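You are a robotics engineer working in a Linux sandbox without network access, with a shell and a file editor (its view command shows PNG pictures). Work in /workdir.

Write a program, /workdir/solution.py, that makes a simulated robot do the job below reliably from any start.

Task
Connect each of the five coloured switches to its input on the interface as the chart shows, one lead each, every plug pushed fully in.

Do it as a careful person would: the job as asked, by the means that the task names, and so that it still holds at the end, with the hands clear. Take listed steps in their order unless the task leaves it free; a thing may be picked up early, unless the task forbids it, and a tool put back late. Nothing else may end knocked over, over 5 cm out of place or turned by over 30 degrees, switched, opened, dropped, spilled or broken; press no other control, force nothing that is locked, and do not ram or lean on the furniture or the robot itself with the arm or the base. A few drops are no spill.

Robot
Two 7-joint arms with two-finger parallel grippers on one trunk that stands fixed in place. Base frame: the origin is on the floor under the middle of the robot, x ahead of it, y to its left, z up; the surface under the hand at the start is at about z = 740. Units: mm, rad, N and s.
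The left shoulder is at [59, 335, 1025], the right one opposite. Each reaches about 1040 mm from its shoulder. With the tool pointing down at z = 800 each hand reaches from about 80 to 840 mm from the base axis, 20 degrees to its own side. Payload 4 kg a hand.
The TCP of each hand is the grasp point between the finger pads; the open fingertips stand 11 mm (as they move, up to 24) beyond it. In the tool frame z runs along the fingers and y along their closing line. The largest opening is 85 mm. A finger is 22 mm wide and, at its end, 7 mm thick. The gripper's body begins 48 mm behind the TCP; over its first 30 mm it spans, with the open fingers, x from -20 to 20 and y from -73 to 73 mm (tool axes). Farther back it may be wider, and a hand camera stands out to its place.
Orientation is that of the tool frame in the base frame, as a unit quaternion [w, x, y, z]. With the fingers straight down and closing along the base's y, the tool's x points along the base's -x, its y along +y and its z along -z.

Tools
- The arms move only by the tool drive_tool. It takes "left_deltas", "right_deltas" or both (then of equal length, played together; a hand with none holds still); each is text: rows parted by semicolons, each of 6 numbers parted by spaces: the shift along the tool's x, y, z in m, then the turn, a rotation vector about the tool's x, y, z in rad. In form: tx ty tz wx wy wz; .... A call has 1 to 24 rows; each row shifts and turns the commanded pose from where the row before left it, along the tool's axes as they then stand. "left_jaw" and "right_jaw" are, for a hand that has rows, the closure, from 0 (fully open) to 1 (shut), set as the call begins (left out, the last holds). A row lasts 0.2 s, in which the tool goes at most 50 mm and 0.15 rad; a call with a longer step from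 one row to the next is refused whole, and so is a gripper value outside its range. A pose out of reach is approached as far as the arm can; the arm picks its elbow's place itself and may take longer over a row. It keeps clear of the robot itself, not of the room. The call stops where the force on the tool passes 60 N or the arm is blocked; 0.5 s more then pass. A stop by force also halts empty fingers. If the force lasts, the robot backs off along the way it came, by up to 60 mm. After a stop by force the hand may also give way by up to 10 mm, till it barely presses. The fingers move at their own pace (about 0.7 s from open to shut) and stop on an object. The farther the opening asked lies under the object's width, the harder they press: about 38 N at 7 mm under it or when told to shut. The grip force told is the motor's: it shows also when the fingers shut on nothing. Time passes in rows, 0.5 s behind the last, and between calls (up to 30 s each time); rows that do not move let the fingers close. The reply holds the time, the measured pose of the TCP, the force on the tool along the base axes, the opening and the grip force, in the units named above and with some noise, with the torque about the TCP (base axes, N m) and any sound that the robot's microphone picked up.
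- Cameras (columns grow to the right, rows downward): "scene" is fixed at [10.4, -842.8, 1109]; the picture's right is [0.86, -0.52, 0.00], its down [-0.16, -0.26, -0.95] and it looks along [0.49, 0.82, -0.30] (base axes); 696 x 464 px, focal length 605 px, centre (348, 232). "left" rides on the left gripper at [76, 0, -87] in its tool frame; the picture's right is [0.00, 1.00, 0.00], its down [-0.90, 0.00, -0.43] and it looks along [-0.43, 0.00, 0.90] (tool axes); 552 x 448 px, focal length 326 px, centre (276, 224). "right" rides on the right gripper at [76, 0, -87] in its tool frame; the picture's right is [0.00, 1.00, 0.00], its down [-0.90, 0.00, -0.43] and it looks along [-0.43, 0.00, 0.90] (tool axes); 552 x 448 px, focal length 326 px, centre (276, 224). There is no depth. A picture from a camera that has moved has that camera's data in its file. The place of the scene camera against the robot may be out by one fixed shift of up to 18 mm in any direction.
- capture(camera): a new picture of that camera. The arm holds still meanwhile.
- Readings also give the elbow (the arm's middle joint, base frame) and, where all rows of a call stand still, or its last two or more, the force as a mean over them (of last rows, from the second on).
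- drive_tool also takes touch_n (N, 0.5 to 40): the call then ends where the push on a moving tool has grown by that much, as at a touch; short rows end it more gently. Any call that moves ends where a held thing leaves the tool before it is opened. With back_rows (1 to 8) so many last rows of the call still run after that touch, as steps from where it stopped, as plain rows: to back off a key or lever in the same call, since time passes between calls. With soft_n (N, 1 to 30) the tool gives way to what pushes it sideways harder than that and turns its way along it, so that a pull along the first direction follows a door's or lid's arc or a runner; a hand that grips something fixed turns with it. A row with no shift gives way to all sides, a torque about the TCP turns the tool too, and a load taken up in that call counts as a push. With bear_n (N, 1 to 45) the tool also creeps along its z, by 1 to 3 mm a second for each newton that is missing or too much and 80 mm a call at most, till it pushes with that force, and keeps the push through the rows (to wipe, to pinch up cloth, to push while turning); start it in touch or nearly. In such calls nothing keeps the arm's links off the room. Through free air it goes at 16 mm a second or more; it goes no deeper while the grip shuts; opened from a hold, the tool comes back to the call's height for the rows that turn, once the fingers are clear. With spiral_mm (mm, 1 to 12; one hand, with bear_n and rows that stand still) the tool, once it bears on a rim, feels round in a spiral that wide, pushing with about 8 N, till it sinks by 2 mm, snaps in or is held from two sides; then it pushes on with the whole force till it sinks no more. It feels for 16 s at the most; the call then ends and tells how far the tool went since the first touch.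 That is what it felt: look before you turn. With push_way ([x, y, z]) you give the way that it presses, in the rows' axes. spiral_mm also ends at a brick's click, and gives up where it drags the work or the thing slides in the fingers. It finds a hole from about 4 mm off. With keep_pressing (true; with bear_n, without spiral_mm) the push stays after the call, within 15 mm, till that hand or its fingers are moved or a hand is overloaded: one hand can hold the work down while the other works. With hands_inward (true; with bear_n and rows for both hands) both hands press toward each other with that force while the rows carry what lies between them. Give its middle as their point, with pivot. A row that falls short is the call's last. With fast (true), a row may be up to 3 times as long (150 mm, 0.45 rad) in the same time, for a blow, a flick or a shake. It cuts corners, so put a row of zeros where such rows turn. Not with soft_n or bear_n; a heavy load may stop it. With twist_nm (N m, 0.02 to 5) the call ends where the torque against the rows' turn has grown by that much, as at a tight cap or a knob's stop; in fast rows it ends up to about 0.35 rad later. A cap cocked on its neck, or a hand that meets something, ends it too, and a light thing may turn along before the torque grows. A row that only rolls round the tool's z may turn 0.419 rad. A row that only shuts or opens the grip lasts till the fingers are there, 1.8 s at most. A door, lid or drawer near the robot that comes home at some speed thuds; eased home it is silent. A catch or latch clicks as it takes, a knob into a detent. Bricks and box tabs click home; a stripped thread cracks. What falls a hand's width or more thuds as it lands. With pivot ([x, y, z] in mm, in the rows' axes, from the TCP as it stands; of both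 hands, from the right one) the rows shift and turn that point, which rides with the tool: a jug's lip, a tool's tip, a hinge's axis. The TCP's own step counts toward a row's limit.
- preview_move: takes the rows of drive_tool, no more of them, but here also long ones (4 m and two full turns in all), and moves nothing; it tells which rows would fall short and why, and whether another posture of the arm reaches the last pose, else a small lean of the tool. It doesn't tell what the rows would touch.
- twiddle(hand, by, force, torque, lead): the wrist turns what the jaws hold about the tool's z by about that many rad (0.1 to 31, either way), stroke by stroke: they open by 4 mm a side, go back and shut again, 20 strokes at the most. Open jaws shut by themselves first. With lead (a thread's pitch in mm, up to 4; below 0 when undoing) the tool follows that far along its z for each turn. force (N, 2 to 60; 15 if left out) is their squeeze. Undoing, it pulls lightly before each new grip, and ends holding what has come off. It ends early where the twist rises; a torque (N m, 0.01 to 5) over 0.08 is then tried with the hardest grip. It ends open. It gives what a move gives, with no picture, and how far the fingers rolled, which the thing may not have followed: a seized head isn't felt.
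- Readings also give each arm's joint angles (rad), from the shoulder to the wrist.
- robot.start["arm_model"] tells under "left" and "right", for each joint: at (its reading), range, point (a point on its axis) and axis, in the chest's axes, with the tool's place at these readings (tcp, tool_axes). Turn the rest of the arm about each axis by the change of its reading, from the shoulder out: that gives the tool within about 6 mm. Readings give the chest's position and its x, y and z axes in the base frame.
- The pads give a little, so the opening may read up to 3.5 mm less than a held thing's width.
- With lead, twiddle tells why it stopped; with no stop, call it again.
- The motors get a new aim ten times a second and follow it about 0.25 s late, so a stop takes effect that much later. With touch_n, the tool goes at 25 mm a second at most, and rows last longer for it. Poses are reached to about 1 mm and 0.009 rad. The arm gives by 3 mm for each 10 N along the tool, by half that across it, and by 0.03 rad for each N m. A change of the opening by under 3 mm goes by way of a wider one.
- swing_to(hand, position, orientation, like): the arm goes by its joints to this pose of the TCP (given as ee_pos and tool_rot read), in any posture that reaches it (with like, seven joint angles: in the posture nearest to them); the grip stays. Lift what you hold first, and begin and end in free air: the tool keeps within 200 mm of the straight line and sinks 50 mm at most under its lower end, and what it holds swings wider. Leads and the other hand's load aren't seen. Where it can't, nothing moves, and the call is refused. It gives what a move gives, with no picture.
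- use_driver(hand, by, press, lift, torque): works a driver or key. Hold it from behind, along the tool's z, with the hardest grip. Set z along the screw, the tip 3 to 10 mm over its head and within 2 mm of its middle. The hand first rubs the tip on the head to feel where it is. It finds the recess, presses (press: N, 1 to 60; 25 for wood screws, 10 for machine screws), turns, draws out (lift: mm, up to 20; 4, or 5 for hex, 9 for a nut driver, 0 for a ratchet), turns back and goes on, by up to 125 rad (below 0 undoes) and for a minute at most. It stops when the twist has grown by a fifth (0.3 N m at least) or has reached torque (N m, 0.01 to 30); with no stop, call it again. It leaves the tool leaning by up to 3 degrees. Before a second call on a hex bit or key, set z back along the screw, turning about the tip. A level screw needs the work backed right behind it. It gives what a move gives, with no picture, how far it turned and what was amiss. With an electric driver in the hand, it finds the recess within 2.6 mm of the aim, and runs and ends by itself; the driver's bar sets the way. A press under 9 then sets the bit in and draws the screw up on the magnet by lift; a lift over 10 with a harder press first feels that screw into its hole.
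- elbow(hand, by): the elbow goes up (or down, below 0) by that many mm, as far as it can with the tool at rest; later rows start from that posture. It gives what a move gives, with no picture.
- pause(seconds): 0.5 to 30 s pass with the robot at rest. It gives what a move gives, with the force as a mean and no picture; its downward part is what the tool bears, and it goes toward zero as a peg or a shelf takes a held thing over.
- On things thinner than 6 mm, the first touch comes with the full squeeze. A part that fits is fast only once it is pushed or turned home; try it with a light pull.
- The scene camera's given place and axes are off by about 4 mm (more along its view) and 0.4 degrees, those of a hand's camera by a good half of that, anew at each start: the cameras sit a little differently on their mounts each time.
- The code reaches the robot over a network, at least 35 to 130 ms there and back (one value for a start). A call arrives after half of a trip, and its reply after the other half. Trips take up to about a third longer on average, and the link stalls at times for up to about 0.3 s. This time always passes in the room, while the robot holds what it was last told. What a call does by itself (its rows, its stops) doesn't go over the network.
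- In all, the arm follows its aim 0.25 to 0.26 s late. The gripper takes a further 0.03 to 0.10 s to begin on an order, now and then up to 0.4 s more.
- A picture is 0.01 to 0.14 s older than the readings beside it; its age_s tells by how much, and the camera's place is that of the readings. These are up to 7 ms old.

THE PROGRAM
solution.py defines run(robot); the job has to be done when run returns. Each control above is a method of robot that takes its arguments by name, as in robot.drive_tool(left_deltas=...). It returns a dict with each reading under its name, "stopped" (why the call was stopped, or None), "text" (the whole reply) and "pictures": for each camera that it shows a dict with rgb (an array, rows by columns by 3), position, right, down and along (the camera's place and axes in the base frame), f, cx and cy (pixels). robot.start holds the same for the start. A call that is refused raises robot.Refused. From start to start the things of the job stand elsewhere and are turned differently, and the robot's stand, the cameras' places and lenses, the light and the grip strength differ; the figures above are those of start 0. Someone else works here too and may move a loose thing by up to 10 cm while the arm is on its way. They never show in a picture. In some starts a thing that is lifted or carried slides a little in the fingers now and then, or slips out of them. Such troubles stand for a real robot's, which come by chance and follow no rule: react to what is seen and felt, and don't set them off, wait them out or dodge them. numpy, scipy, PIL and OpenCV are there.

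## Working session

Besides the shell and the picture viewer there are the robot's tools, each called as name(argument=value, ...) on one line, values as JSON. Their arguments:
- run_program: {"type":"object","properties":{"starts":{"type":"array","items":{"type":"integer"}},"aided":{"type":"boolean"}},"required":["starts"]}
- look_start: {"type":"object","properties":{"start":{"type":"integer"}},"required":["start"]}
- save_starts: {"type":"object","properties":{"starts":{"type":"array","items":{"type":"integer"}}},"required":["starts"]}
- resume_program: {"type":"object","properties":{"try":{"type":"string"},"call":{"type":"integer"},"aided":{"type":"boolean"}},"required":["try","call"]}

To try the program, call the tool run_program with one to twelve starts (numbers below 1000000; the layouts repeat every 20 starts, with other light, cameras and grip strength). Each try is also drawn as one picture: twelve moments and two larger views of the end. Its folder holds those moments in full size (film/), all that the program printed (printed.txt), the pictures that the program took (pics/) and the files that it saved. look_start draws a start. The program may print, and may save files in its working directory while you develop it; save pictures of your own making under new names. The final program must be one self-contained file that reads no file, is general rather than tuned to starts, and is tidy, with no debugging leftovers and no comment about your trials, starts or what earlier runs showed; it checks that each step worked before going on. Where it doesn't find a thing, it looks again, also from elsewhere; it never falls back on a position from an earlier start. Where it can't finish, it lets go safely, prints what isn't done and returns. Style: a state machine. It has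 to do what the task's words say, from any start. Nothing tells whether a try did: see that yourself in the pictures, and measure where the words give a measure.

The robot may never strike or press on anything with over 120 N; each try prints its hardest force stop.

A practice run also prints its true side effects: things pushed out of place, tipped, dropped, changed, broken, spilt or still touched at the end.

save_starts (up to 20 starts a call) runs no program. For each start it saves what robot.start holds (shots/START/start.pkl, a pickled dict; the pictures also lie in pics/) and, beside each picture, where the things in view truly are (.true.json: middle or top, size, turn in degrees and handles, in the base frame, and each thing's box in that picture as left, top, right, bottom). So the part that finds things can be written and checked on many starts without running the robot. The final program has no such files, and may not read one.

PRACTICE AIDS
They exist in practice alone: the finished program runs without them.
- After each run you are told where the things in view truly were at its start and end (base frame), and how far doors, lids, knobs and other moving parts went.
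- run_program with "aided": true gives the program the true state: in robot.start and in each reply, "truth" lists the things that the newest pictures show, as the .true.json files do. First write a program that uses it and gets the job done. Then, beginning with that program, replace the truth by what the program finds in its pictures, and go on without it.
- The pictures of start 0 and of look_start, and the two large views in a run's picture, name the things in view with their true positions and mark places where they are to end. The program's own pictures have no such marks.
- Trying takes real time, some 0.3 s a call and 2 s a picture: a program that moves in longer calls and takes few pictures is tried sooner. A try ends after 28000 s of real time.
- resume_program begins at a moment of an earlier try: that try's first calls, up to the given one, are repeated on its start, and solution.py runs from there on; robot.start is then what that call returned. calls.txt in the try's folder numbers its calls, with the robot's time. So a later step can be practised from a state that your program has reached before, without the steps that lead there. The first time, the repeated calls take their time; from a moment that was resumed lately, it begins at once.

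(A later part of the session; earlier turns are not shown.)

View /workdir/tmp/m0.png

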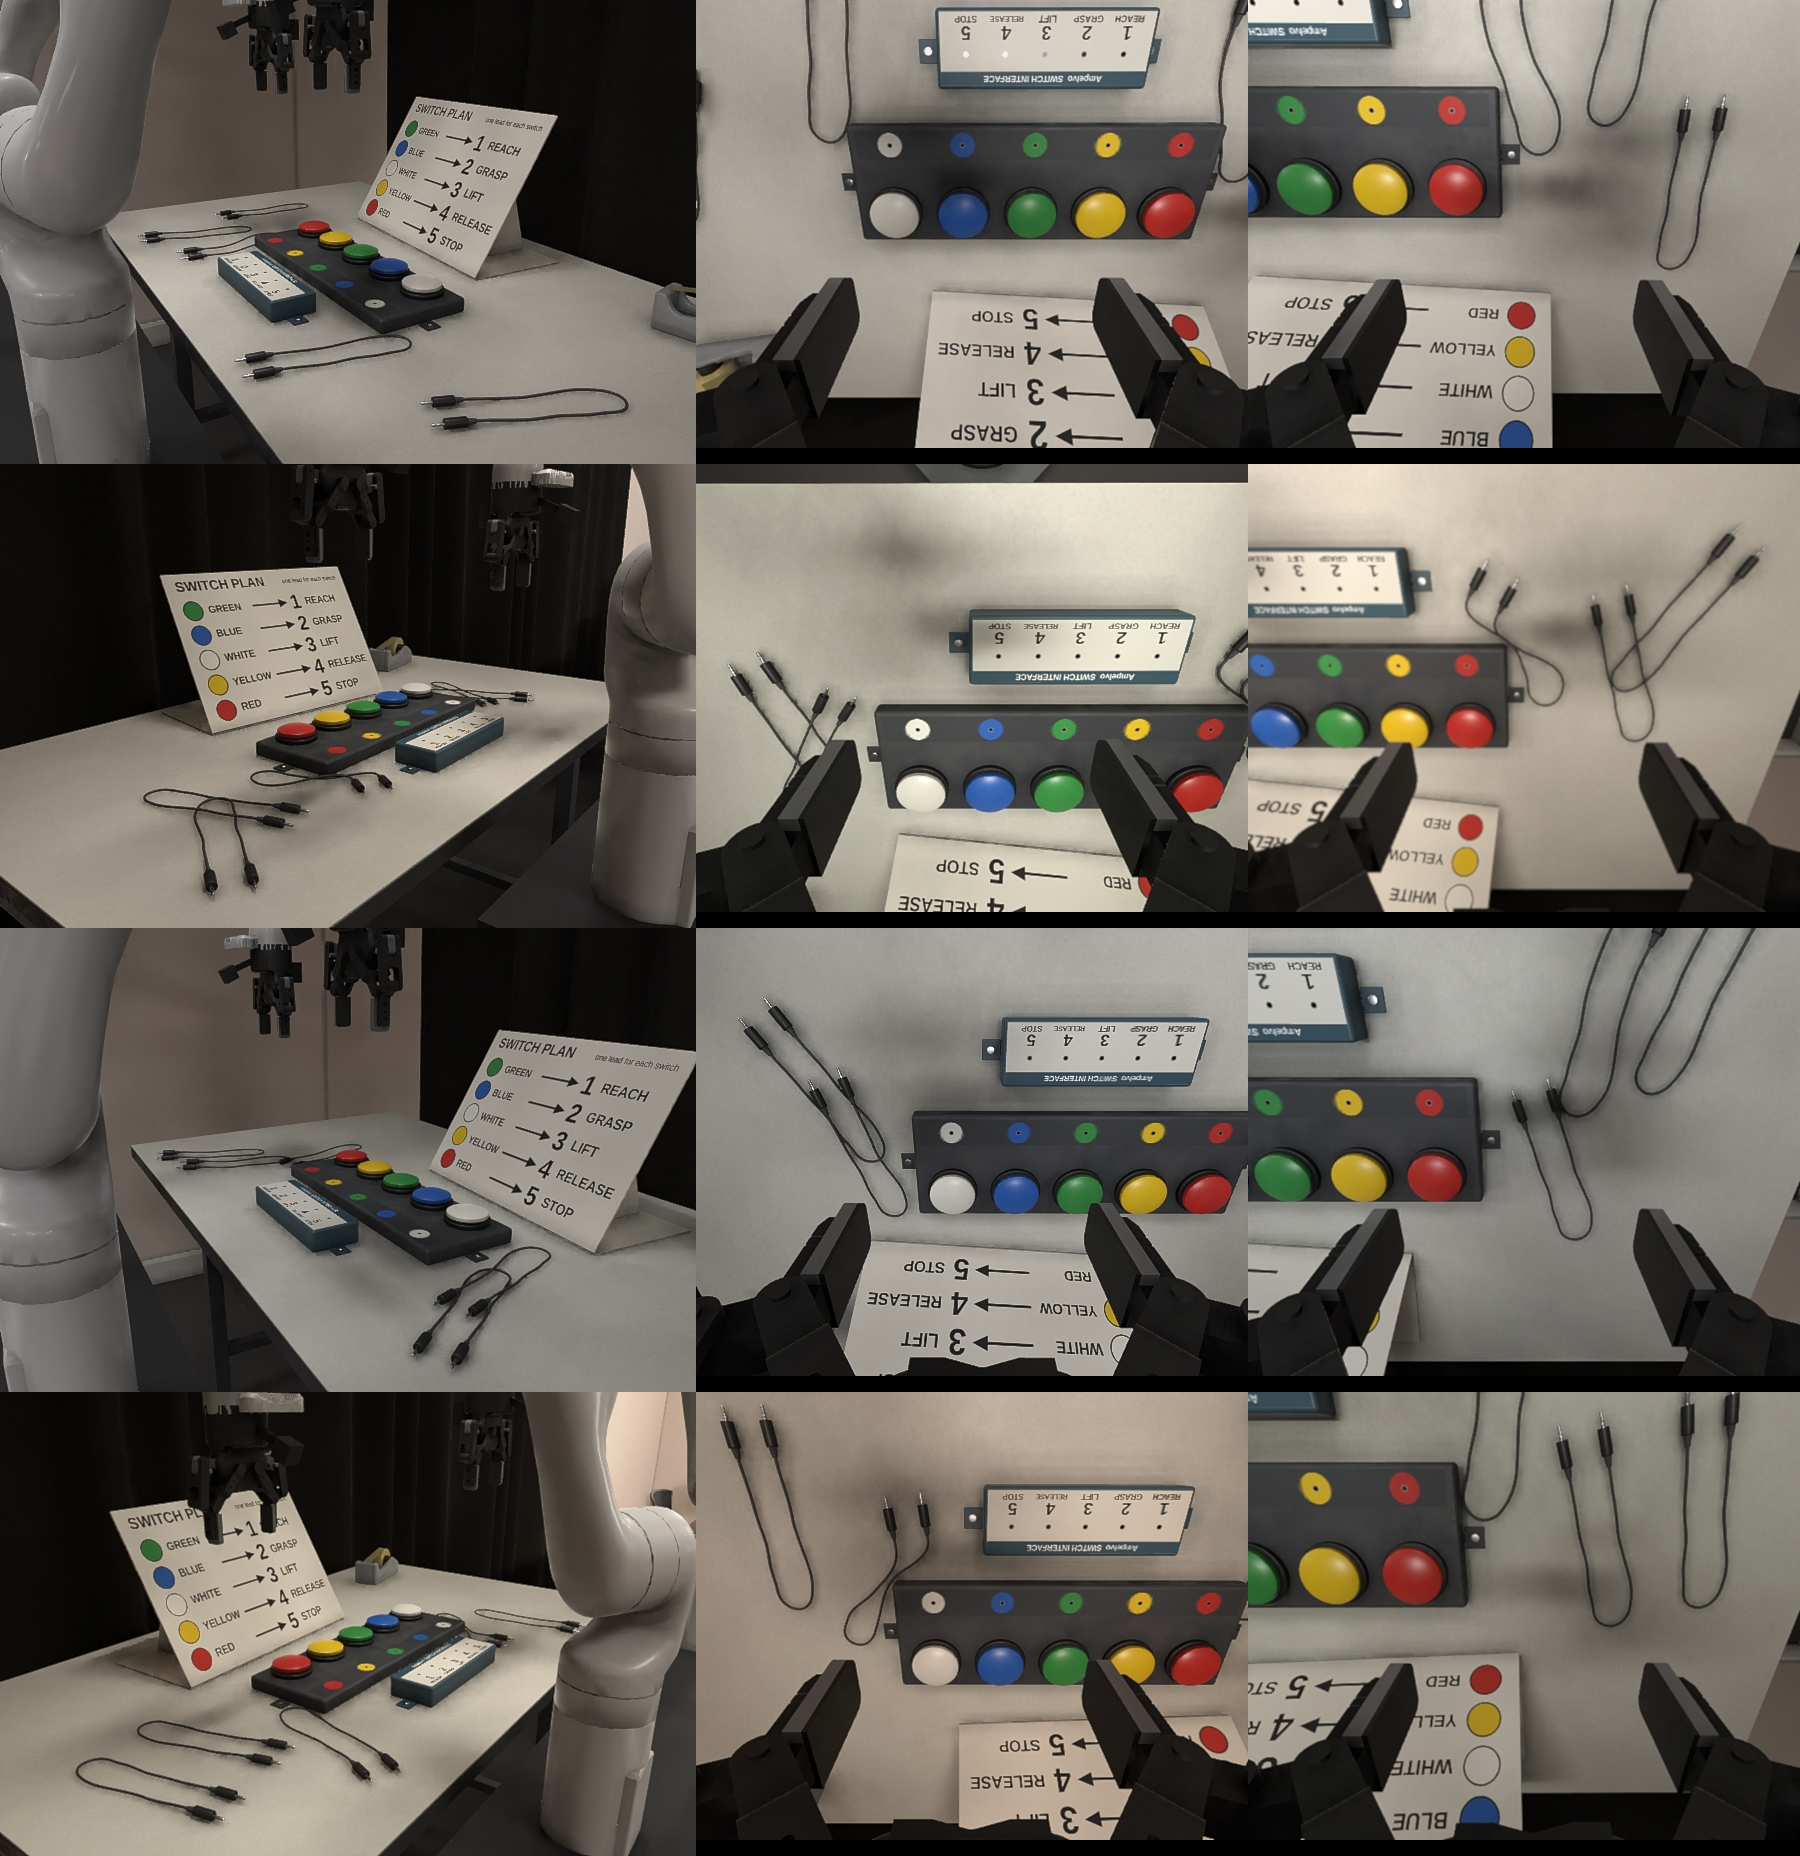

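View /workdir/tmp/m1.png

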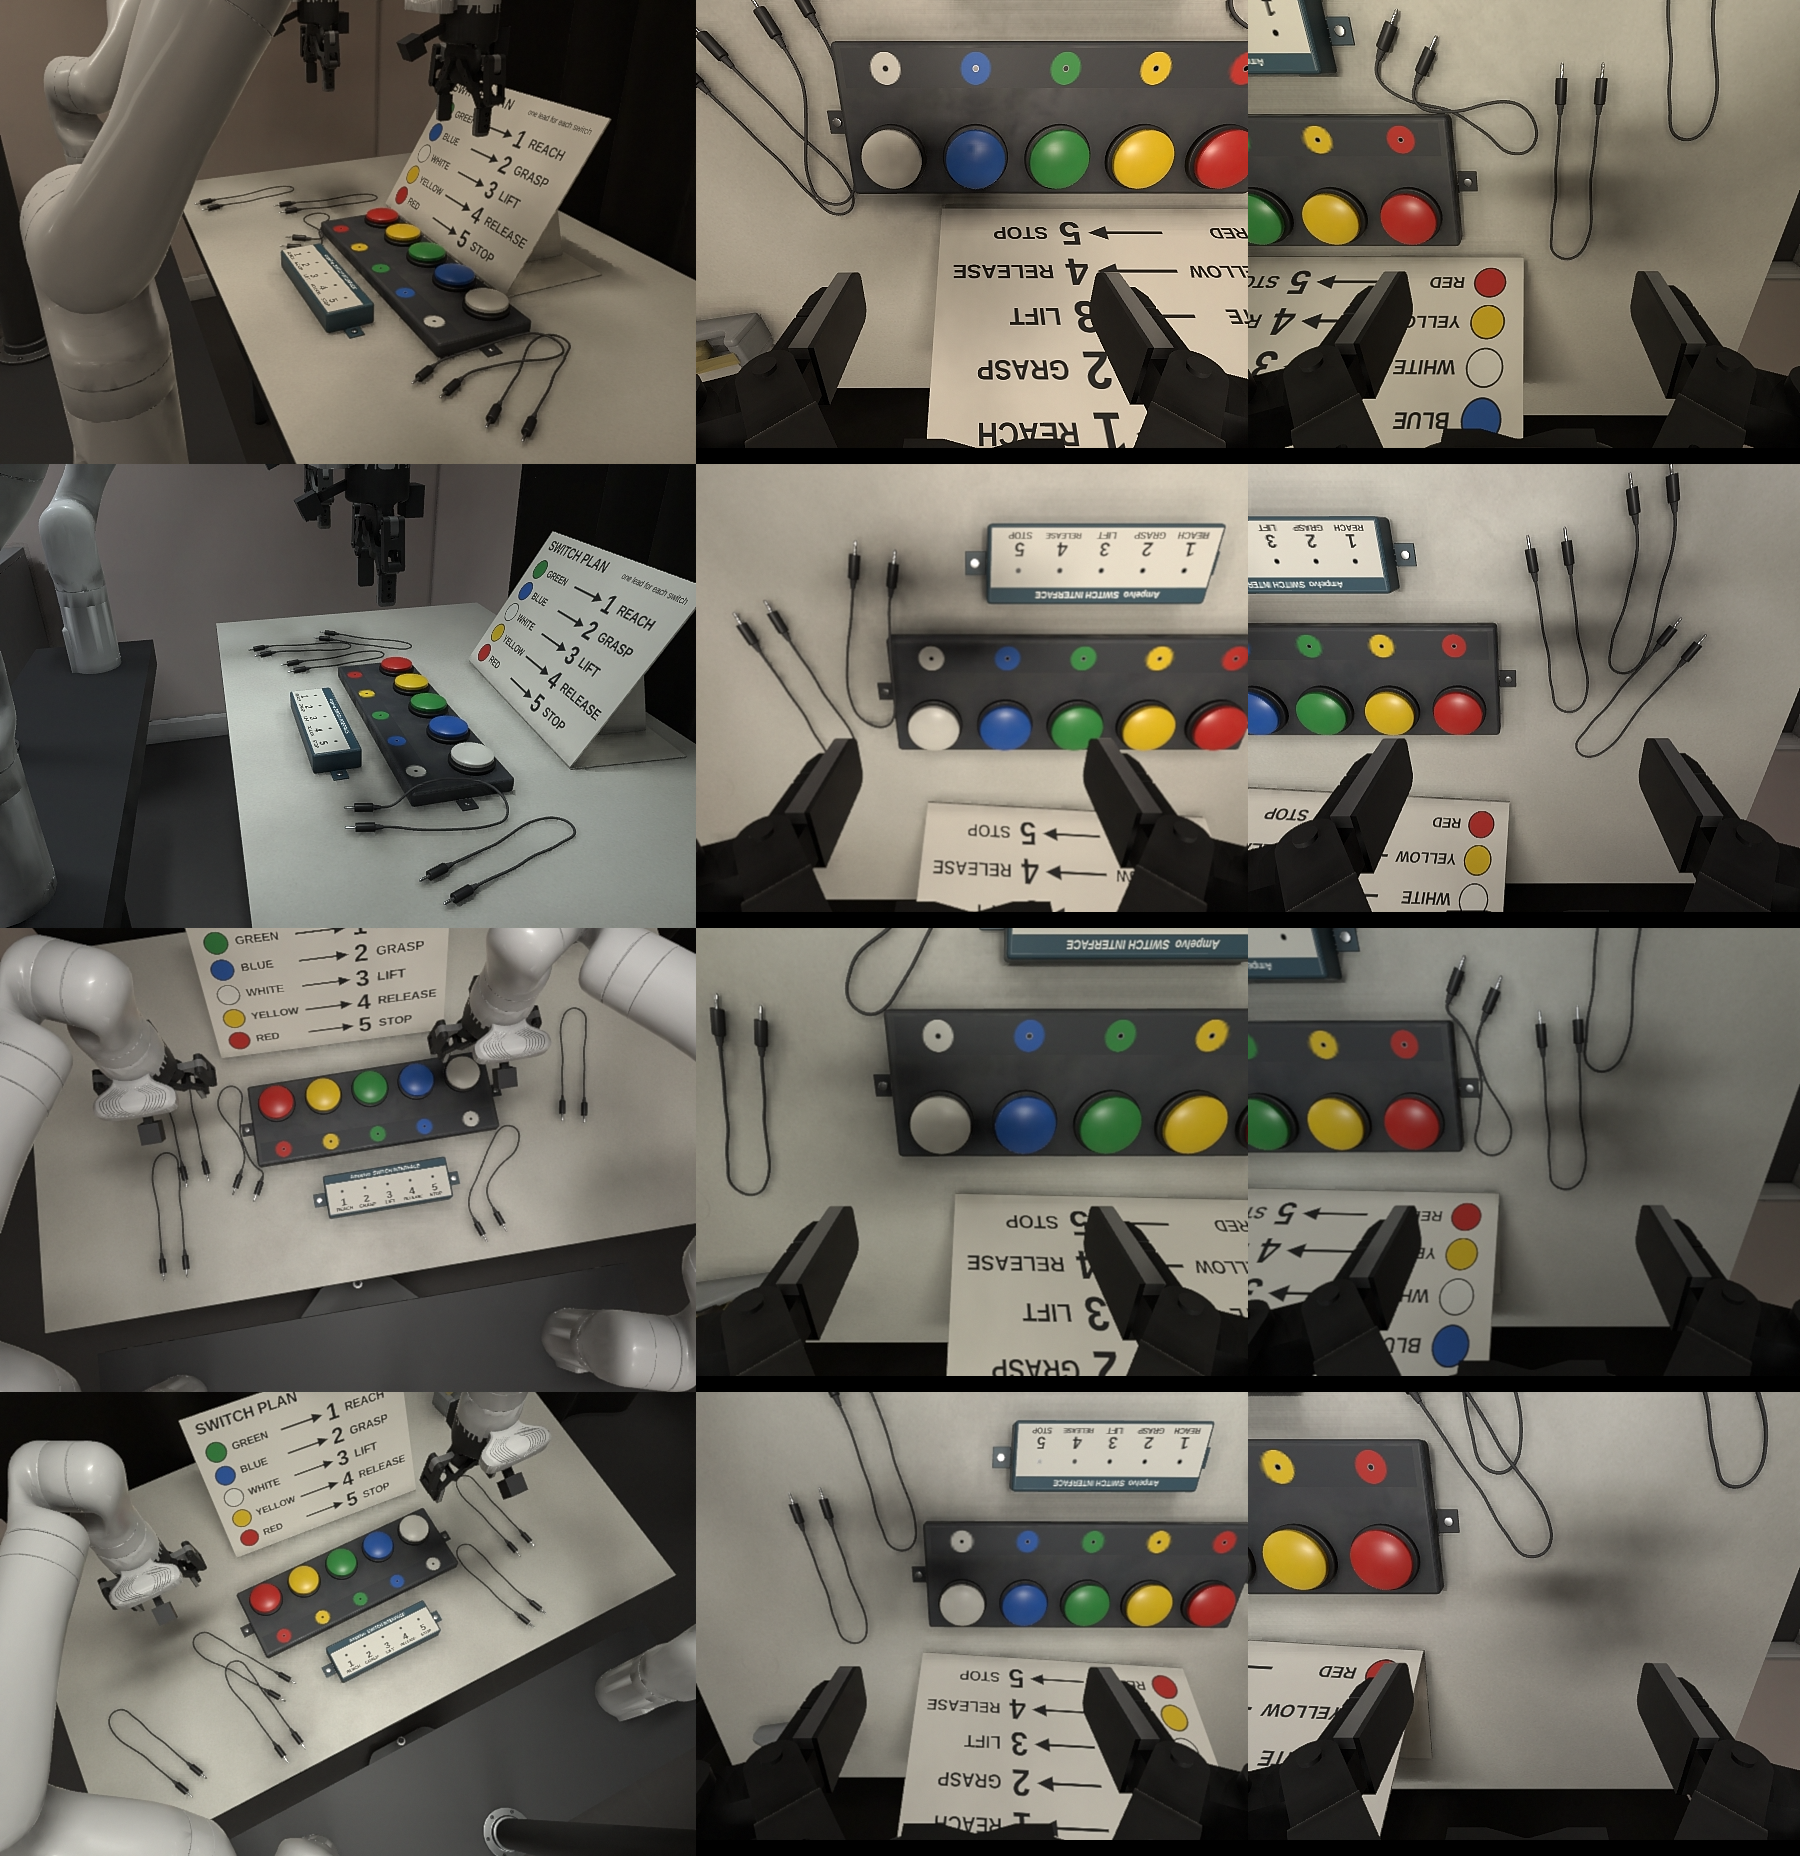

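```bash
cd /workdir; cat > tmp/mont2.py <<'E'
import pickle, numpy as np, json
from PIL import Image
ims=[]
for s in range(8,20):
    d=pickle.load(open(f'shots/{s}/start.pkl','rb'))
    ims.append(d['pictures']['scene']['rgb'])
Image.fromarray(np.vstack([np.hstack(ims[i*3:i*3+3]) for i in range(4)])).resize((1740,1546)).save('tmp/ms.png')
for s in range(20):
    d=pickle.load(open(f'shots/{s}/start.pkl','rb'))
    th={}
    for c in ('scene','left','right'):
        t=json.load(open(f'shots/{s}/pics/000_{c}.true.json'))['things']
        for x in t: th[(x['name'],tuple(x['centre']))]=x
    print(s,'L',d['left_ee_pos'],'R',d['right_ee_pos'],'chest',d['chest position'], 'f',d['pictures']['left']['f'],d['pictures']['right']['f'], 'cam',d['pictures']['scene']['position'])
    print('   ',[ (k[0],k[1]) for k in th if 'jack' not in k[0]])
    print('   ',[tuple(int(v) for v in k[1]) for k in th if k[0]=='jack plug'])
E
python3 tmp/mont2.py
```

```text
0 L [494.7, 225.3, 1041.6] R [450.5, -91.9, 1064.8] chest [0.1, -0.1, 1024.9] f 326.0 326.0 cam [  10.4 -842.8 1109. ]
    [('red access switch', (542.0, 150.0, 780.0))]
    [(467, 446, 746), (469, 406, 746), (278, 366, 746), (273, 327, 746), (317, 226, 746), (313, 187, 746), (262, -216, 746), (256, -255, 746), (399, -411, 746), (384, -448, 746)]
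1 L [436.7, 323.0, 1053.9] R [375.6, -25.1, 1000.4] chest [-0.1, -0.0, 1024.8] f 326.0 326.0 cam [ -49.8  902.1 1064.5]
    [('blue access switch', (592.0, -5.0, 780.0))]
    [(392, 577, 746), (370, 544, 746), (435, 448, 746), (447, 409, 746), (426, 303, 746), (405, 268, 746), (493, -176, 746), (482, -205, 746), (442, -254, 746), (457, -292, 746)]
2 L [483.9, 247.4, 1012.5] R [430.4, -161.9, 1053.6] chest [-0.1, 0.1, 1024.7] f 326.0 326.0 cam [  50.4 -819.2 1087.6]
    [('red access switch', (592.0, 150.0, 780.0))]
    [(316, 467, 746), (304, 429, 746), (343, 376, 746), (327, 339, 746), (509, 282, 746), (522, 244, 746), (453, -321, 746), (467, -358, 746), (374, -383, 746), (395, -417, 746)]
3 L [509.4, 365.8, 1009.8] R [373.7, -43.1, 1044.3] chest [-0.0, -0.1, 1024.8] f 326.0 326.0 cam [ -61.2  902.7 1141.5]
    [('red access switch', (542.0, 250.0, 780.0))]
    [(390, 556, 746), (399, 517, 746), (416, 442, 746), (427, 403, 746), (304, 390, 746), (288, 354, 746), (355, -98, 746), (359, -138, 746), (273, -254, 746), (274, -294, 746)]
4 L [468.4, 275.6, 1011.4] R [532.7, -106.6, 1016.9] chest [0.1, 0.1, 1024.7] f 326.0 326.0 cam [  71.  -798.5 1209.3]
    [('blue access switch', (542.0, -105.0, 780.0))]
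    [(259, 433, 746), (268, 394, 746), (411, 354, 746), (411, 314, 746), (385, 181, 746), (363, 147, 746), (400, -265, 746), (418, -301, 746), (437, -360, 746), (461, -392, 746)]
5 L [511.7, 182.5, 1044.3] R [507.5, -194.2, 1018.2] chest [-0.0, 0.0, 1024.7] f 326.0 326.0 cam [ 310.6 -863.4 1200.3]
    [('blue access switch', (642.0, -155.0, 780.0))]
    [(570, 391, 746), (550, 357, 746), (396, 332, 746), (407, 294, 746), (456, 230, 746), (464, 191, 746), (470, -278, 746), (461, -317, 746), (520, -413, 746), (533, -450, 746)]
6 L [493.5, 227.6, 1028.8] R [501.9, -208.8, 998.3] chest [0.1, -0.1, 1024.7] f 326.0 326.0 cam [ 194.6   32.6 1824.8]
    [('white access switch', (542.0, -240.0, 780.0))]
    [(445, 284, 746), (450, 244, 746), (288, 338, 746), (288, 298, 746), (415, 192, 746), (397, 156, 746), (261, -219, 746), (273, -257, 746), (455, -415, 746), (445, -453, 746)]
7 L [526.6, 340.6, 1004.5] R [442.2, -126.0, 1095.1] chest [0.1, -0.1, 1024.9] f 326.0 326.0 cam [ 115.7  243.5 1781.4]
    [('red access switch', (542.0, 200.0, 780.0))]
    [(282, 490, 746), (300, 454, 746), (259, 302, 746), (267, 263, 746), (363, 267, 746), (385, 233, 746), (271, -249, 746), (285, -287, 746), (418, -316, 746), (424, -355, 746)]
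8 L [522.1, 150.1, 988.6] R [459.1, -291.2, 1019.6] chest [-0.1, -0.2, 1024.9] f 326.0 326.0 cam [ 235.3 -997.1 1135.4]
    [('red access switch', (592.0, 50.0, 780.0))]
    [(442, 374, 746), (431, 335, 746), (337, 253, 746), (316, 219, 746), (362, 168, 746), (345, 132, 746), (448, -383, 746), (430, -419, 746), (504, -482, 746), (483, -516, 746)]
9 L [534.5, 463.7, 992.6] R [375.7, -19.2, 1096.3] chest [-0.1, -0.1, 1024.7] f 326.0 326.0 cam [ -16.6  906.7 1068.2]
    [('red access switch', (642.0, 250.0, 780.0))]
    [(399, 566, 746), (410, 527, 746), (376, 351, 746), (376, 311, 746), (461, 287, 746), (470, 248, 746), (395, -195, 746), (392, -235, 746), (545, -267, 746), (544, -307, 746)]
10 L [505.4, 289.9, 993.7] R [441.9, -126.7, 1055.4] chest [0.0, 0.1, 1024.7] f 326.0 326.0 cam [ 245.4 -873.2 1070.9]
    [('red access switch', (542.0, 150.0, 780.0))]
    [(346, 459, 746), (335, 420, 746), (429, 345, 746), (414, 307, 746), (364, 228, 746), (372, 188, 746), (337, -206, 746), (348, -245, 746), (279, -360, 746), (277, -400, 746)]
11 L [557.4, 328.7, 988.2] R [518.0, -164.7, 1041.5] chest [0.0, -0.0, 1024.6] f 326.0 326.0 cam [ -26.2  836.  1143.9]
    [('red access switch', (592.0, 200.0, 780.0))]
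    [(372, 500, 746), (385, 463, 746), (379, 415, 746), (380, 375, 746), (365, 281, 746), (358, 242, 746), (469, -215, 746), (460, -255, 746), (423, -379, 746), (442, -413, 746)]
12 L [508.7, 366.4, 994.3] R [451.8, -85.0, 1037.2] chest [0.0, 0.0, 1024.9] f 326.0 326.0 cam [ 157.2  767.2 1430.3]
    [('red access switch', (542.0, 200.0, 780.0))]
    [(413, 486, 746), (413, 446, 746), (364, 409, 746), (369, 370, 746), (446, 340, 746), (458, 302, 746), (402, -222, 746), (395, -261, 746), (280, -304, 746), (303, -337, 746)]
13 L [451.6, 302.9, 1076.4] R [525.8, -137.2, 996.2] chest [-0.0, 0.1, 1024.8] f 326.0 326.0 cam [  57.   932.8 1079.2]
    [('white access switch', (542.0, -140.0, 780.0))]
    [(425, 470, 746), (447, 436, 746), (337, 418, 746), (348, 380, 746), (336, 316, 746), (331, 277, 746), (254, -104, 746), (263, -143, 746), (299, -376, 746), (315, -413, 746)]
14 L [457.8, 292.7, 1059.1] R [532.7, -108.5, 1005.7] chest [0.0, -0.1, 1024.8] f 326.0 326.0 cam [   3.5 -781.6 1138.8]
    [('white access switch', (592.0, -140.0, 780.0))]
    [(318, 515, 746), (322, 475, 746), (390, 414, 746), (404, 376, 746), (399, 275, 746), (377, 242, 746), (321, -210, 746), (314, -250, 746), (488, -368, 746), (474, -406, 746)]
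15 L [489.3, 236.3, 1011.6] R [525.0, -140.1, 1006.2] chest [-0.1, 0.1, 1024.8] f 326.0 326.0 cam [ 174.6 -835.9 1084.9]
    [('blue access switch', (542.0, -105.0, 780.0))]
    [(312, 439, 746), (302, 400, 746), (412, 293, 746), (407, 253, 746), (305, 304, 746), (288, 267, 746), (401, -267, 746), (400, -307, 746), (267, -334, 746), (262, -374, 746)]
16 L [491.4, 232.0, 990.5] R [492.9, -228.7, 994.2] chest [0.1, -0.1, 1024.9] f 326.0 326.0 cam [ 255.3 -952.3 1068.6]
    [('white access switch', (592.0, -240.0, 780.0))]
    [(393, 423, 746), (380, 386, 746), (482, 295, 746), (482, 255, 746), (342, 226, 746), (364, 192, 746), (516, -360, 746), (508, -399, 746), (482, -458, 746), (478, -497, 746)]
17 L [504.8, 200.2, 1012.5] R [521.7, -252.1, 989.2] chest [-0.0, 0.1, 1024.8] f 326.0 326.0 cam [ 162.2 -899.8 1132. ]
    [('white access switch', (592.0, -290.0, 780.0))]
    [(482, 276, 746), (476, 236, 746), (317, 147, 746), (306, 108, 746), (343, 51, 746), (324, 16, 746), (431, -335, 746), (426, -374, 746), (334, -350, 746), (354, -384, 746)]
18 L [539.2, 319.8, 999.1] R [434.2, -150.9, 1059.3] chest [0.2, 0.0, 1025.0] f 326.0 326.0 cam [ 233.6 -938.7 1061. ]
    [('red access switch', (542.0, 150.0, 780.0))]
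    [(445, 457, 746), (463, 421, 746), (427, 337, 746), (406, 303, 746), (260, 162, 746), (284, 130, 746), (271, -294, 746), (262, -333, 746), (285, -416, 746), (285, -456, 746)]
19 L [523.6, 328.9, 1060.6] R [509.4, -189.6, 999.6] chest [-0.1, 0.2, 1024.8] f 326.0 326.0 cam [   8.5  780.4 1109.1]
    [('white access switch', (592.0, -190.0, 780.0))]
    [(480, 429, 746), (473, 390, 746), (337, 350, 746), (312, 318, 746), (341, 220, 746), (338, 180, 746), (483, -324, 746), (472, -362, 746), (366, -417, 746), (369, -457, 746)]
```

View /workdir/tmp/ms.png

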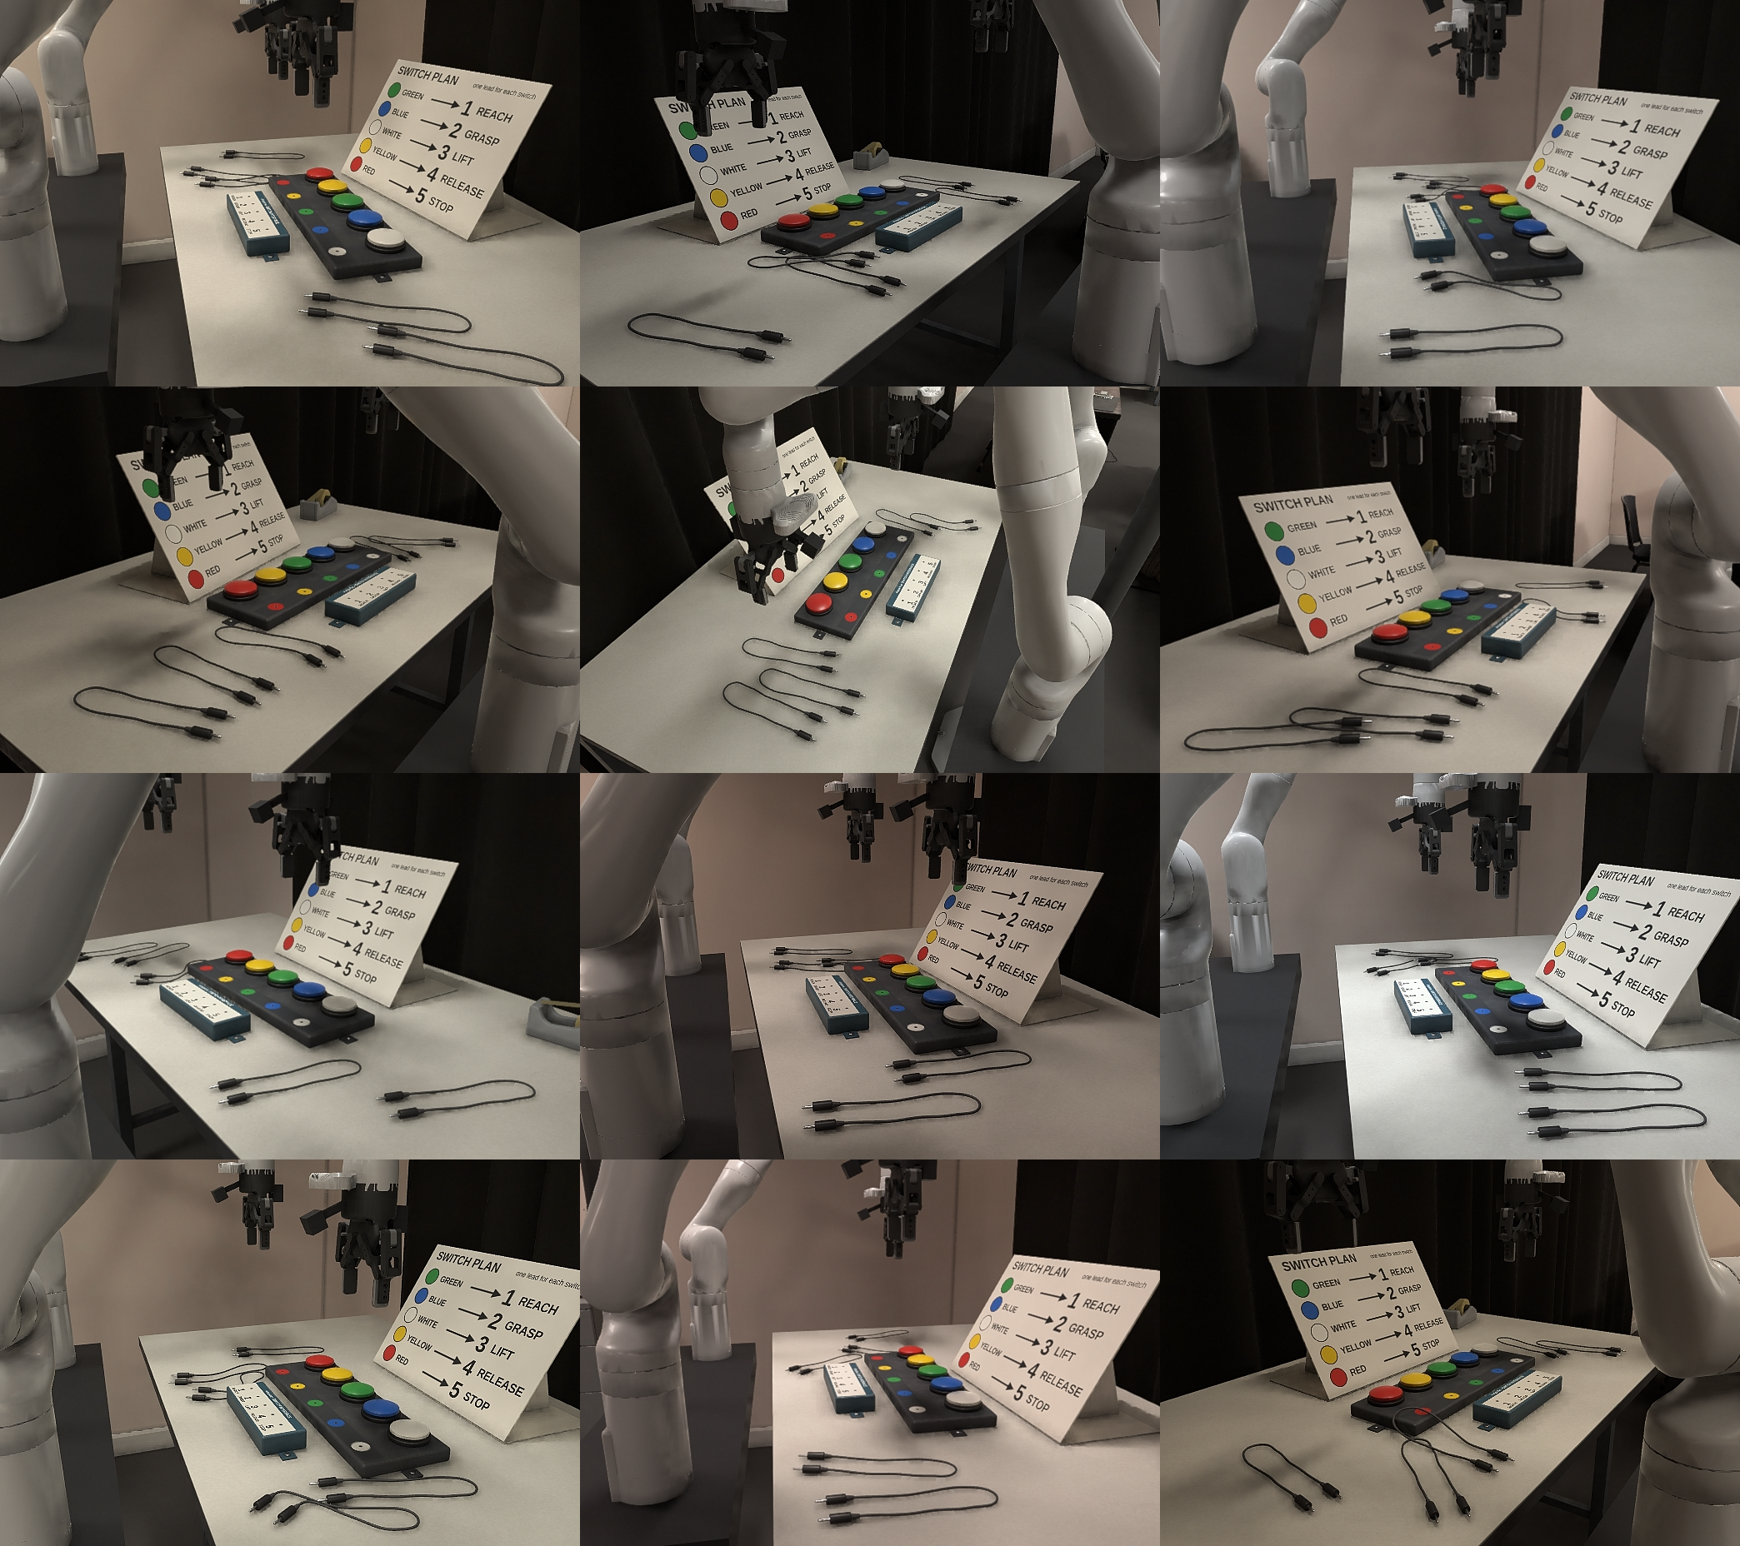

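```bash
cd /workdir; cat > lib0.py <<'E'
import numpy as np, time, pickle
from scipy.spatial.transform import Rotation as Rot
def pose(r,h):
    q=r[h+'_tool_rot']; return np.array(r[h+'_ee_pos'],float), Rot.from_quat([q[1],q[2],q[3],q[0]]).as_matrix()
def quat(R):
    q=Rot.from_matrix(R).as_quat(); return [float(q[3]),float(q[0]),float(q[1]),float(q[2])]
def Rz(a): return Rot.from_euler('z',a,degrees=True).as_matrix()
def Ry(a): return Rot.from_euler('y',a,degrees=True).as_matrix()
def Rx(a): return Rot.from_euler('x',a,degrees=True).as_matrix()
DOWN=np.diag([-1.,1,-1])
def rows_to(p0,R0,p1,R1,step=45,turn=0.14,n=None):
    rv=Rot.from_matrix(R0.T@R1).as_rotvec()
    if n is None: n=max(1,int(np.ceil(max(np.linalg.norm(p1-p0)/step,np.linalg.norm(rv)/turn))))
    out=[];R=R0
    dR=Rot.from_rotvec(rv/n).as_matrix()
    for i in range(n):
        out.append(np.r_[R.T@(p1-p0)/n/1000,rv/n]); R=R@dR
    return out
def fmt(rows): return '; '.join(' '.join('%.6f'%v for v in r) for r in rows)
class B:
    def __init__(s,robot): s.robot=robot; s.r=robot.start; s.n=0
    def go(s,h,p,R=None,jaw=None,step=45,turn=0.14,hold=0,**kw):
        p0,R0=pose(s.r,h)
        if R is None: R=R0
        rows=rows_to(p0,R0,np.array(p,float),R,step,turn)+[np.zeros(6)]*hold
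        for i in range(0,len(rows),24):
            a={h+'_deltas':fmt(rows[i:i+24])}
            if jaw is not None: a[h+'_jaw']=jaw
            t=time.time()
            s.r=s.robot.drive_tool(**a,**kw)
            p1,R1=pose(s.r,h)
            print('go',h,np.round(p,1),'->',p1,'ang',round(np.degrees(Rot.from_matrix(R1.T@R).magnitude()),2),'stop',s.r['stopped'],'F',s.r[h+'_wrist_force'],'gap',s.r[h+'_finger_gap'],s.r[h+'_grasp_force'],'t',s.r['clock'],'real %.1f'%(time.time()-t),list(s.r.get('pictures',{})))
            if s.r['stopped']: print(s.r['text']); break
        return s.r
    def cap(s,c,name=None):
        t=time.time()
        r=s.robot.capture(camera=c); s.r=r
        print('cap',c,name,'real %.1f'%(time.time()-t),r['clock'])
        if name: pickle.dump(r,open(name+'.pkl','wb'))
        return r
E
cat > solution.py <<'E'
import sys; sys.path.insert(0,'/workdir')
from lib0 import *
def run(robot):
    import os; print(os.getcwd(), [a for a in dir(robot) if not a.startswith('_')])
    b=B(robot)
    r=b.go('right',[450,-300,1000],DOWN); print(r['text']); print(r.keys())
    r=b.cap('right','a0'); print(r['text']); print(r.get('truth'))
    b.go('right',[300,-235,830],DOWN); b.cap('right','a1')
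    b.go('right',[300,-235,900],DOWN)
    b.go('right',[420,-40,900],DOWN); b.cap('right','a2')
    b.go('right',[420,-40,830],DOWN); b.cap('right','a3')
    b.go('right',[520,-120,840],DOWN); b.cap('right','a4')
    b.go('right',[350,-330,850],DOWN@Ry(45)); b.cap('right','a5'); b.cap('scene','a6')
    b.go('right',[400,-330,850],DOWN@Ry(-45),jaw=0.8); b.cap('right','a7'); b.cap('scene','a8')
    print(robot.preview_move(right_deltas='0 0 0.8 0 0 0')['text'])
E
```

```text
(no output)
```

run_program(starts=[0], aided=true)

```text
start 0: the program crashed; ended at 3 s after 2 calls; force stops 0; side effects: none; picture: runs/002_start0/film.png
truly, at the start (base frame, mm): jack lead middle [585.0, 431.0, 742.0]; jack plug middle [467.0, 446.0, 746.0], turned 82.0 degrees; jack plug middle [469.0, 406.0, 746.0], turned 57.0 degrees; jack lead middle [392.0, 330.0, 742.0]; jack plug middle [278.0, 366.0, 746.0], turned 72.0 degrees; jack plug middle [273.0, 327.0, 746.0], turned 46.0 degrees; jack lead middle [428.0, 225.0, 742.0]; jack plug middle [317.0, 226.0, 746.0], turned 74.0 degrees; jack plug middle [313.0, 187.0, 746.0], turned 61.0 degrees; jack lead middle [375.0, -255.0, 742.0]; jack plug middle [262.0, -216.0, 746.0], turned 71.0 degrees; jack plug middle [256.0, -255.0, 746.0], turned 53.0 degrees; jack lead middle [501.0, -473.0, 742.0]; jack plug middle [399.0, -411.0, 746.0], turned 58.0 degrees; jack plug middle [384.0, -448.0, 746.0], turned 33.0 degrees; red access switch middle [542.0, 150.0, 780.0], slid to -0.0 (shut 0.0, open 3.0)
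truly, at the end (base frame, mm): jack lead middle [585.0, 431.0, 742.0]; jack plug middle [467.0, 446.0, 746.0], turned 82.0 degrees; jack plug middle [469.0, 406.0, 746.0], turned 57.0 degrees; jack lead middle [392.0, 330.0, 742.0]; jack plug middle [278.0, 366.0, 746.0], turned 72.0 degrees; jack plug middle [273.0, 327.0, 746.0], turned 46.0 degrees; jack lead middle [428.0, 225.0, 742.0]; jack plug middle [317.0, 226.0, 746.0], turned 74.0 degrees; jack plug middle [313.0, 187.0, 746.0], turned 61.0 degrees; jack lead middle [375.0, -255.0, 742.0]; jack plug middle [262.0, -216.0, 746.0], turned 71.0 degrees; jack plug middle [256.0, -255.0, 746.0], turned 53.0 degrees; jack lead middle [501.0, -473.0, 742.0]; jack plug middle [399.0, -411.0, 746.0], turned 58.0 degrees; jack plug middle [384.0, -448.0, 746.0], turned 33.0 degrees; white access switch middle [542.0, -190.0, 780.0], slid to -0.0 (shut 0.0, open 3.0)
truly, parts that move: red access switch slides from 0 (shut) to 3 (open) mm: -0 at the start, -0 to -0 on the way, -0 at the end; white access switch slides from 0 (shut) to 3 (open) mm: -0 at the start, -0 to -0 on the way, -0 at the end
/workdir/runs/002_start0 ['Refused', 'start']
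go right [ 450 -300 1000] -> [ 450.9 -298.8 1002.3] ang 0.0 stop None F [0.6, 0.5, -0.7] gap 85.2 0.1 t 2.4 real 2.3 []
clock: 2.4
left_ee_pos: [494.6, 225.5, 1041.6]
left_tool_rot: [0.0, 0.0, 1.0, 0.0]
left_wrist_force: [0.6, -0.4, 0.0]
left_ft_torque: [0.04, -0.03, 0.01]
left_finger_gap: 85.2
left_grasp_force: 0.0
left_joint angles: [-0.206, 0.417, -0.665, 1.44, 0.258, 1.374, 2.674]
left_elbow: [221.6, 371.9, 1410.0]
right_ee_pos: [450.9, -298.8, 1002.3]
right_tool_rot: [0.0, 0.0, 1.0, 0.0]
right_wrist_force: [0.6, 0.5, -0.7]
right_ft_torque: [-0.04, 0.05, 0.01]
right_finger_gap: 85.2
right_grasp_force: 0.1
right_joint angles: [-0.18, 0.265, -0.326, 1.712, 0.091, 1.178, 2.971]
right_elbow: [167.8, -354.4, 1428.3]
right joints allow a turn about the tool's z of: [6.283, -0.175]
chest position: [0.1, -0.1, 1024.9]
chest axes: [[1.0, 0.0, 0.0], [0.0, 1.0, 0.0], [0.0, 0.0, 1.0]]
dict_keys(['stopped', 'text', 'clock', 'left_ee_pos', 'left_tool_rot', 'left_wrist_force', 'left_ft_torque', 'left_finger_gap', 'left_grasp_force', 'left_joint angles', 'left_elbow', 'right_ee_pos', 'right_tool_rot', 'right_wrist_force', 'right_ft_torque', 'right_finger_gap', 'right_grasp_force', 'right_joint angles', 'right_elbow', "right joints allow a turn about the tool's z of", 'chest position', 'chest axes', 'truth', 'pictures'])
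Traceback (most recent call last):
  File "solution.py", line 7, in run
    r=b.cap('right','a0'); print(r['text']); print(r.get('truth'))
  File "/workdir/lib0.py", line 38, in cap
    print('cap',c,name,'real %.1f'%(time.time()-t),r['clock'])
                                                   ~^^^^^^^^^
KeyError: 'clock'
```

```bash
cd /workdir; sed -i "s/r=s.robot.capture(camera=c); s.r=r/r=s.robot.capture(camera=c); r['last']={k:v for k,v in s.r.items()}/; s/,r\['clock'\])/)/" lib0.py; grep -n "cap" lib0.py; ls runs/002_start0; cat runs/002_start0/calls.txt
```

```text
35:    def cap(s,c,name=None):
37:        r=s.robot.capture(camera=c); r['last']={k:v for k,v in s.r.items()}
38:        print('cap',c,name,'real %.1f'%(time.time()-t))
calls.txt
film
film.png
pics
printed.txt
solution.py
1 2.4 s drive_tool
2 2.5 s capture
```

run_program(starts=[0], aided=true)

```text
start 0: the program ran to its end; ended at 15 s after 18 calls; force stops 0; side effects: none; picture: runs/003_start0/film.png
truly, at the start (base frame, mm): jack lead middle [585.0, 431.0, 742.0]; jack plug middle [467.0, 446.0, 746.0], turned 82.0 degrees; jack plug middle [469.0, 406.0, 746.0], turned 57.0 degrees; jack lead middle [392.0, 330.0, 742.0]; jack plug middle [278.0, 366.0, 746.0], turned 72.0 degrees; jack plug middle [273.0, 327.0, 746.0], turned 46.0 degrees; jack lead middle [428.0, 225.0, 742.0]; jack plug middle [317.0, 226.0, 746.0], turned 74.0 degrees; jack plug middle [313.0, 187.0, 746.0], turned 61.0 degrees; jack lead middle [375.0, -255.0, 742.0]; jack plug middle [262.0, -216.0, 746.0], turned 71.0 degrees; jack plug middle [256.0, -255.0, 746.0], turned 53.0 degrees; jack lead middle [501.0, -473.0, 742.0]; jack plug middle [399.0, -411.0, 746.0], turned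 58.0 degrees; jack plug middle [384.0, -448.0, 746.0], turned 33.0 degrees; red access switch middle [542.0, 150.0, 780.0], slid to -0.0 (shut 0.0, open 3.0)
truly, at the end (base frame, mm): jack lead middle [585.0, 431.0, 742.0]; jack plug middle [467.0, 446.0, 746.0], turned 82.0 degrees; jack plug middle [469.0, 406.0, 746.0], turned 57.0 degrees; jack lead middle [392.0, 330.0, 742.0]; jack plug middle [278.0, 366.0, 746.0], turned 72.0 degrees; jack plug middle [273.0, 327.0, 746.0], turned 46.0 degrees; jack lead middle [428.0, 225.0, 742.0]; jack plug middle [317.0, 226.0, 746.0], turned 74.0 degrees; jack plug middle [313.0, 187.0, 746.0], turned 61.0 degrees; jack lead middle [375.0, -255.0, 742.0]; jack plug middle [262.0, -216.0, 746.0], turned 71.0 degrees; jack plug middle [256.0, -255.0, 746.0], turned 53.0 degrees; jack lead middle [501.0, -473.0, 742.0]; jack plug middle [399.0, -411.0, 746.0], turned 58.0 degrees; jack plug middle [384.0, -448.0, 746.0], turned 33.0 degrees; white access switch middle [542.0, -190.0, 780.0], slid to -0.0 (shut 0.0, open 3.0)
truly, parts that move: red access switch slides from 0 (shut) to 3 (open) mm: -0 at the start, -0 to -0 on the way, -0 at the end; white access switch slides from 0 (shut) to 3 (open) mm: -0 at the start, -0 to -0 on the way, -0 at the end; green access switch slides from 0 (shut) to 3 (open) mm: -0 at the start, -0 to -0 on the way, -0 at the end; blue access switch slides from 0 (shut) to 3 (open) mm: -0 at the start, -0 to -0 on the way, -0 at the end
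2.0, 49.0], 'yaw': 74.0, 'tilt': 90, 'foot_top_z': [740.0, 752.0]}, {'name': 'jack plug', 'centre': [313.0, 187.0, 746.0], 'size': [12.0, 12.0, 49.0], 'yaw': 61.0, 'tilt': 90, 'foot_top_z': [740.0, 752.0]}, {'name': 'jack lead', 'centre': [375.0, -255.0, 742.0], 'corners': [[455.0, -257.0, 742.0], [284.0, -219.0, 746.0], [278.0, -259.0, 746.0], [450.0, -285.0, 742.0]], 'top_z': 746.0}, {'name': 'jack plug', 'centre': [262.0, -216.0, 746.0], 'size': [12.0, 12.0, 49.0], 'yaw': 71.0, 'tilt': 90, 'foot_top_z': [740.0, 752.0]}, {'name': 'jack plug', 'centre': [256.0, -255.0, 746.0], 'size': [12.0, 12.0, 49.0], 'yaw': 53.0, 'tilt': 90, 'foot_top_z': [740.0, 752.0]}, {'name': 'jack lead', 'centre': [501.0, -473.0, 742.0], 'corners': [[579.0, -491.0, 742.0], [420.0, -419.0, 746.0], [405.0, -456.0, 746.0], [569.0, -517.0, 742.0]], 'top_z': 746.0}, {'name': 'jack plug', 'centre': [399.0, -411.0, 746.0], 'size': [12.0, 12.0, 49.0], 'yaw': 58.0, 'tilt': 90, 'foot_top_z': [740.0, 752.0]}, {'name': 'jack plug', 'centre': [384.0, -448.0, 746.0], 'size': [12.0, 12.0, 49.0], 'yaw': 33.0, 'tilt': 90, 'foot_top_z': [740.0, 752.0]}, {'name': 'white access switch', 'centre': [542.0, -190.0, 780.0], 'handles': [[542.0, -190.0, 787.0]], 'moves': 'slides', 'axis': [0.0, 0.0, -1.0], 'now': -0.0, 'shut_open': [0.0, 3.0]}]
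go right [ 300 -235  830] -> [ 300.1 -236.1  827.9] ang 0.16 stop None F [0.1, -0.2, 0.4] gap 85.2 0.0 t 3.7 real 1.8 []
cap right a1 real 1.4
go right [ 300 -235  900] -> [ 301.  -235.4  900.7] ang 0.26 stop None F [-0.1, 0.4, 0.8] gap 85.2 0.1 t 4.9 real 1.1 []
go right [420 -40 900] -> [417.7 -37.9 899.6] ang 0.43 stop None F [0.5, -0.6, 1.5] gap 85.2 0.0 t 6.8 real 2.0 []
cap right a2 real 2.0
go right [420 -40 830] -> [419.1 -40.7 830.1] ang 0.38 stop None F [0.3, 0.7, 0.7] gap 85.2 0.1 t 8.0 real 1.2 []
cap right a3 real 1.5
go right [ 520 -120  840] -> [ 519.6 -120.1  840.7] ang 0.47 stop None F [0.2, 1.6, -0.3] gap 85.2 0.0 t 9.4 real 1.4 []
cap right a4 real 1.4
go right [ 350 -330  850] -> [ 350.1 -328.9  849. ] ang 0.64 stop None F [-0.1, 0.0, 0.4] gap 85.2 0.1 t 11.5 real 2.1 []
cap right a5 real 1.4
cap scene a6 real 1.8
go right [ 400 -330  850] -> [ 388.5 -330.4  848.5] ang 23.69 stop None F [-0.1, -0.1, -0.2] gap 16.6 0.1 t 14.7 real 2.9 []
cap right a7 real 1.6
cap scene a8 real 1.5
right hand would fall short: row 1 (row 1: joint 2 at its end (1 is at the shoulder); short by 104.0 mm and 0.0 rad; no clear posture reaches the last pose from here)
```

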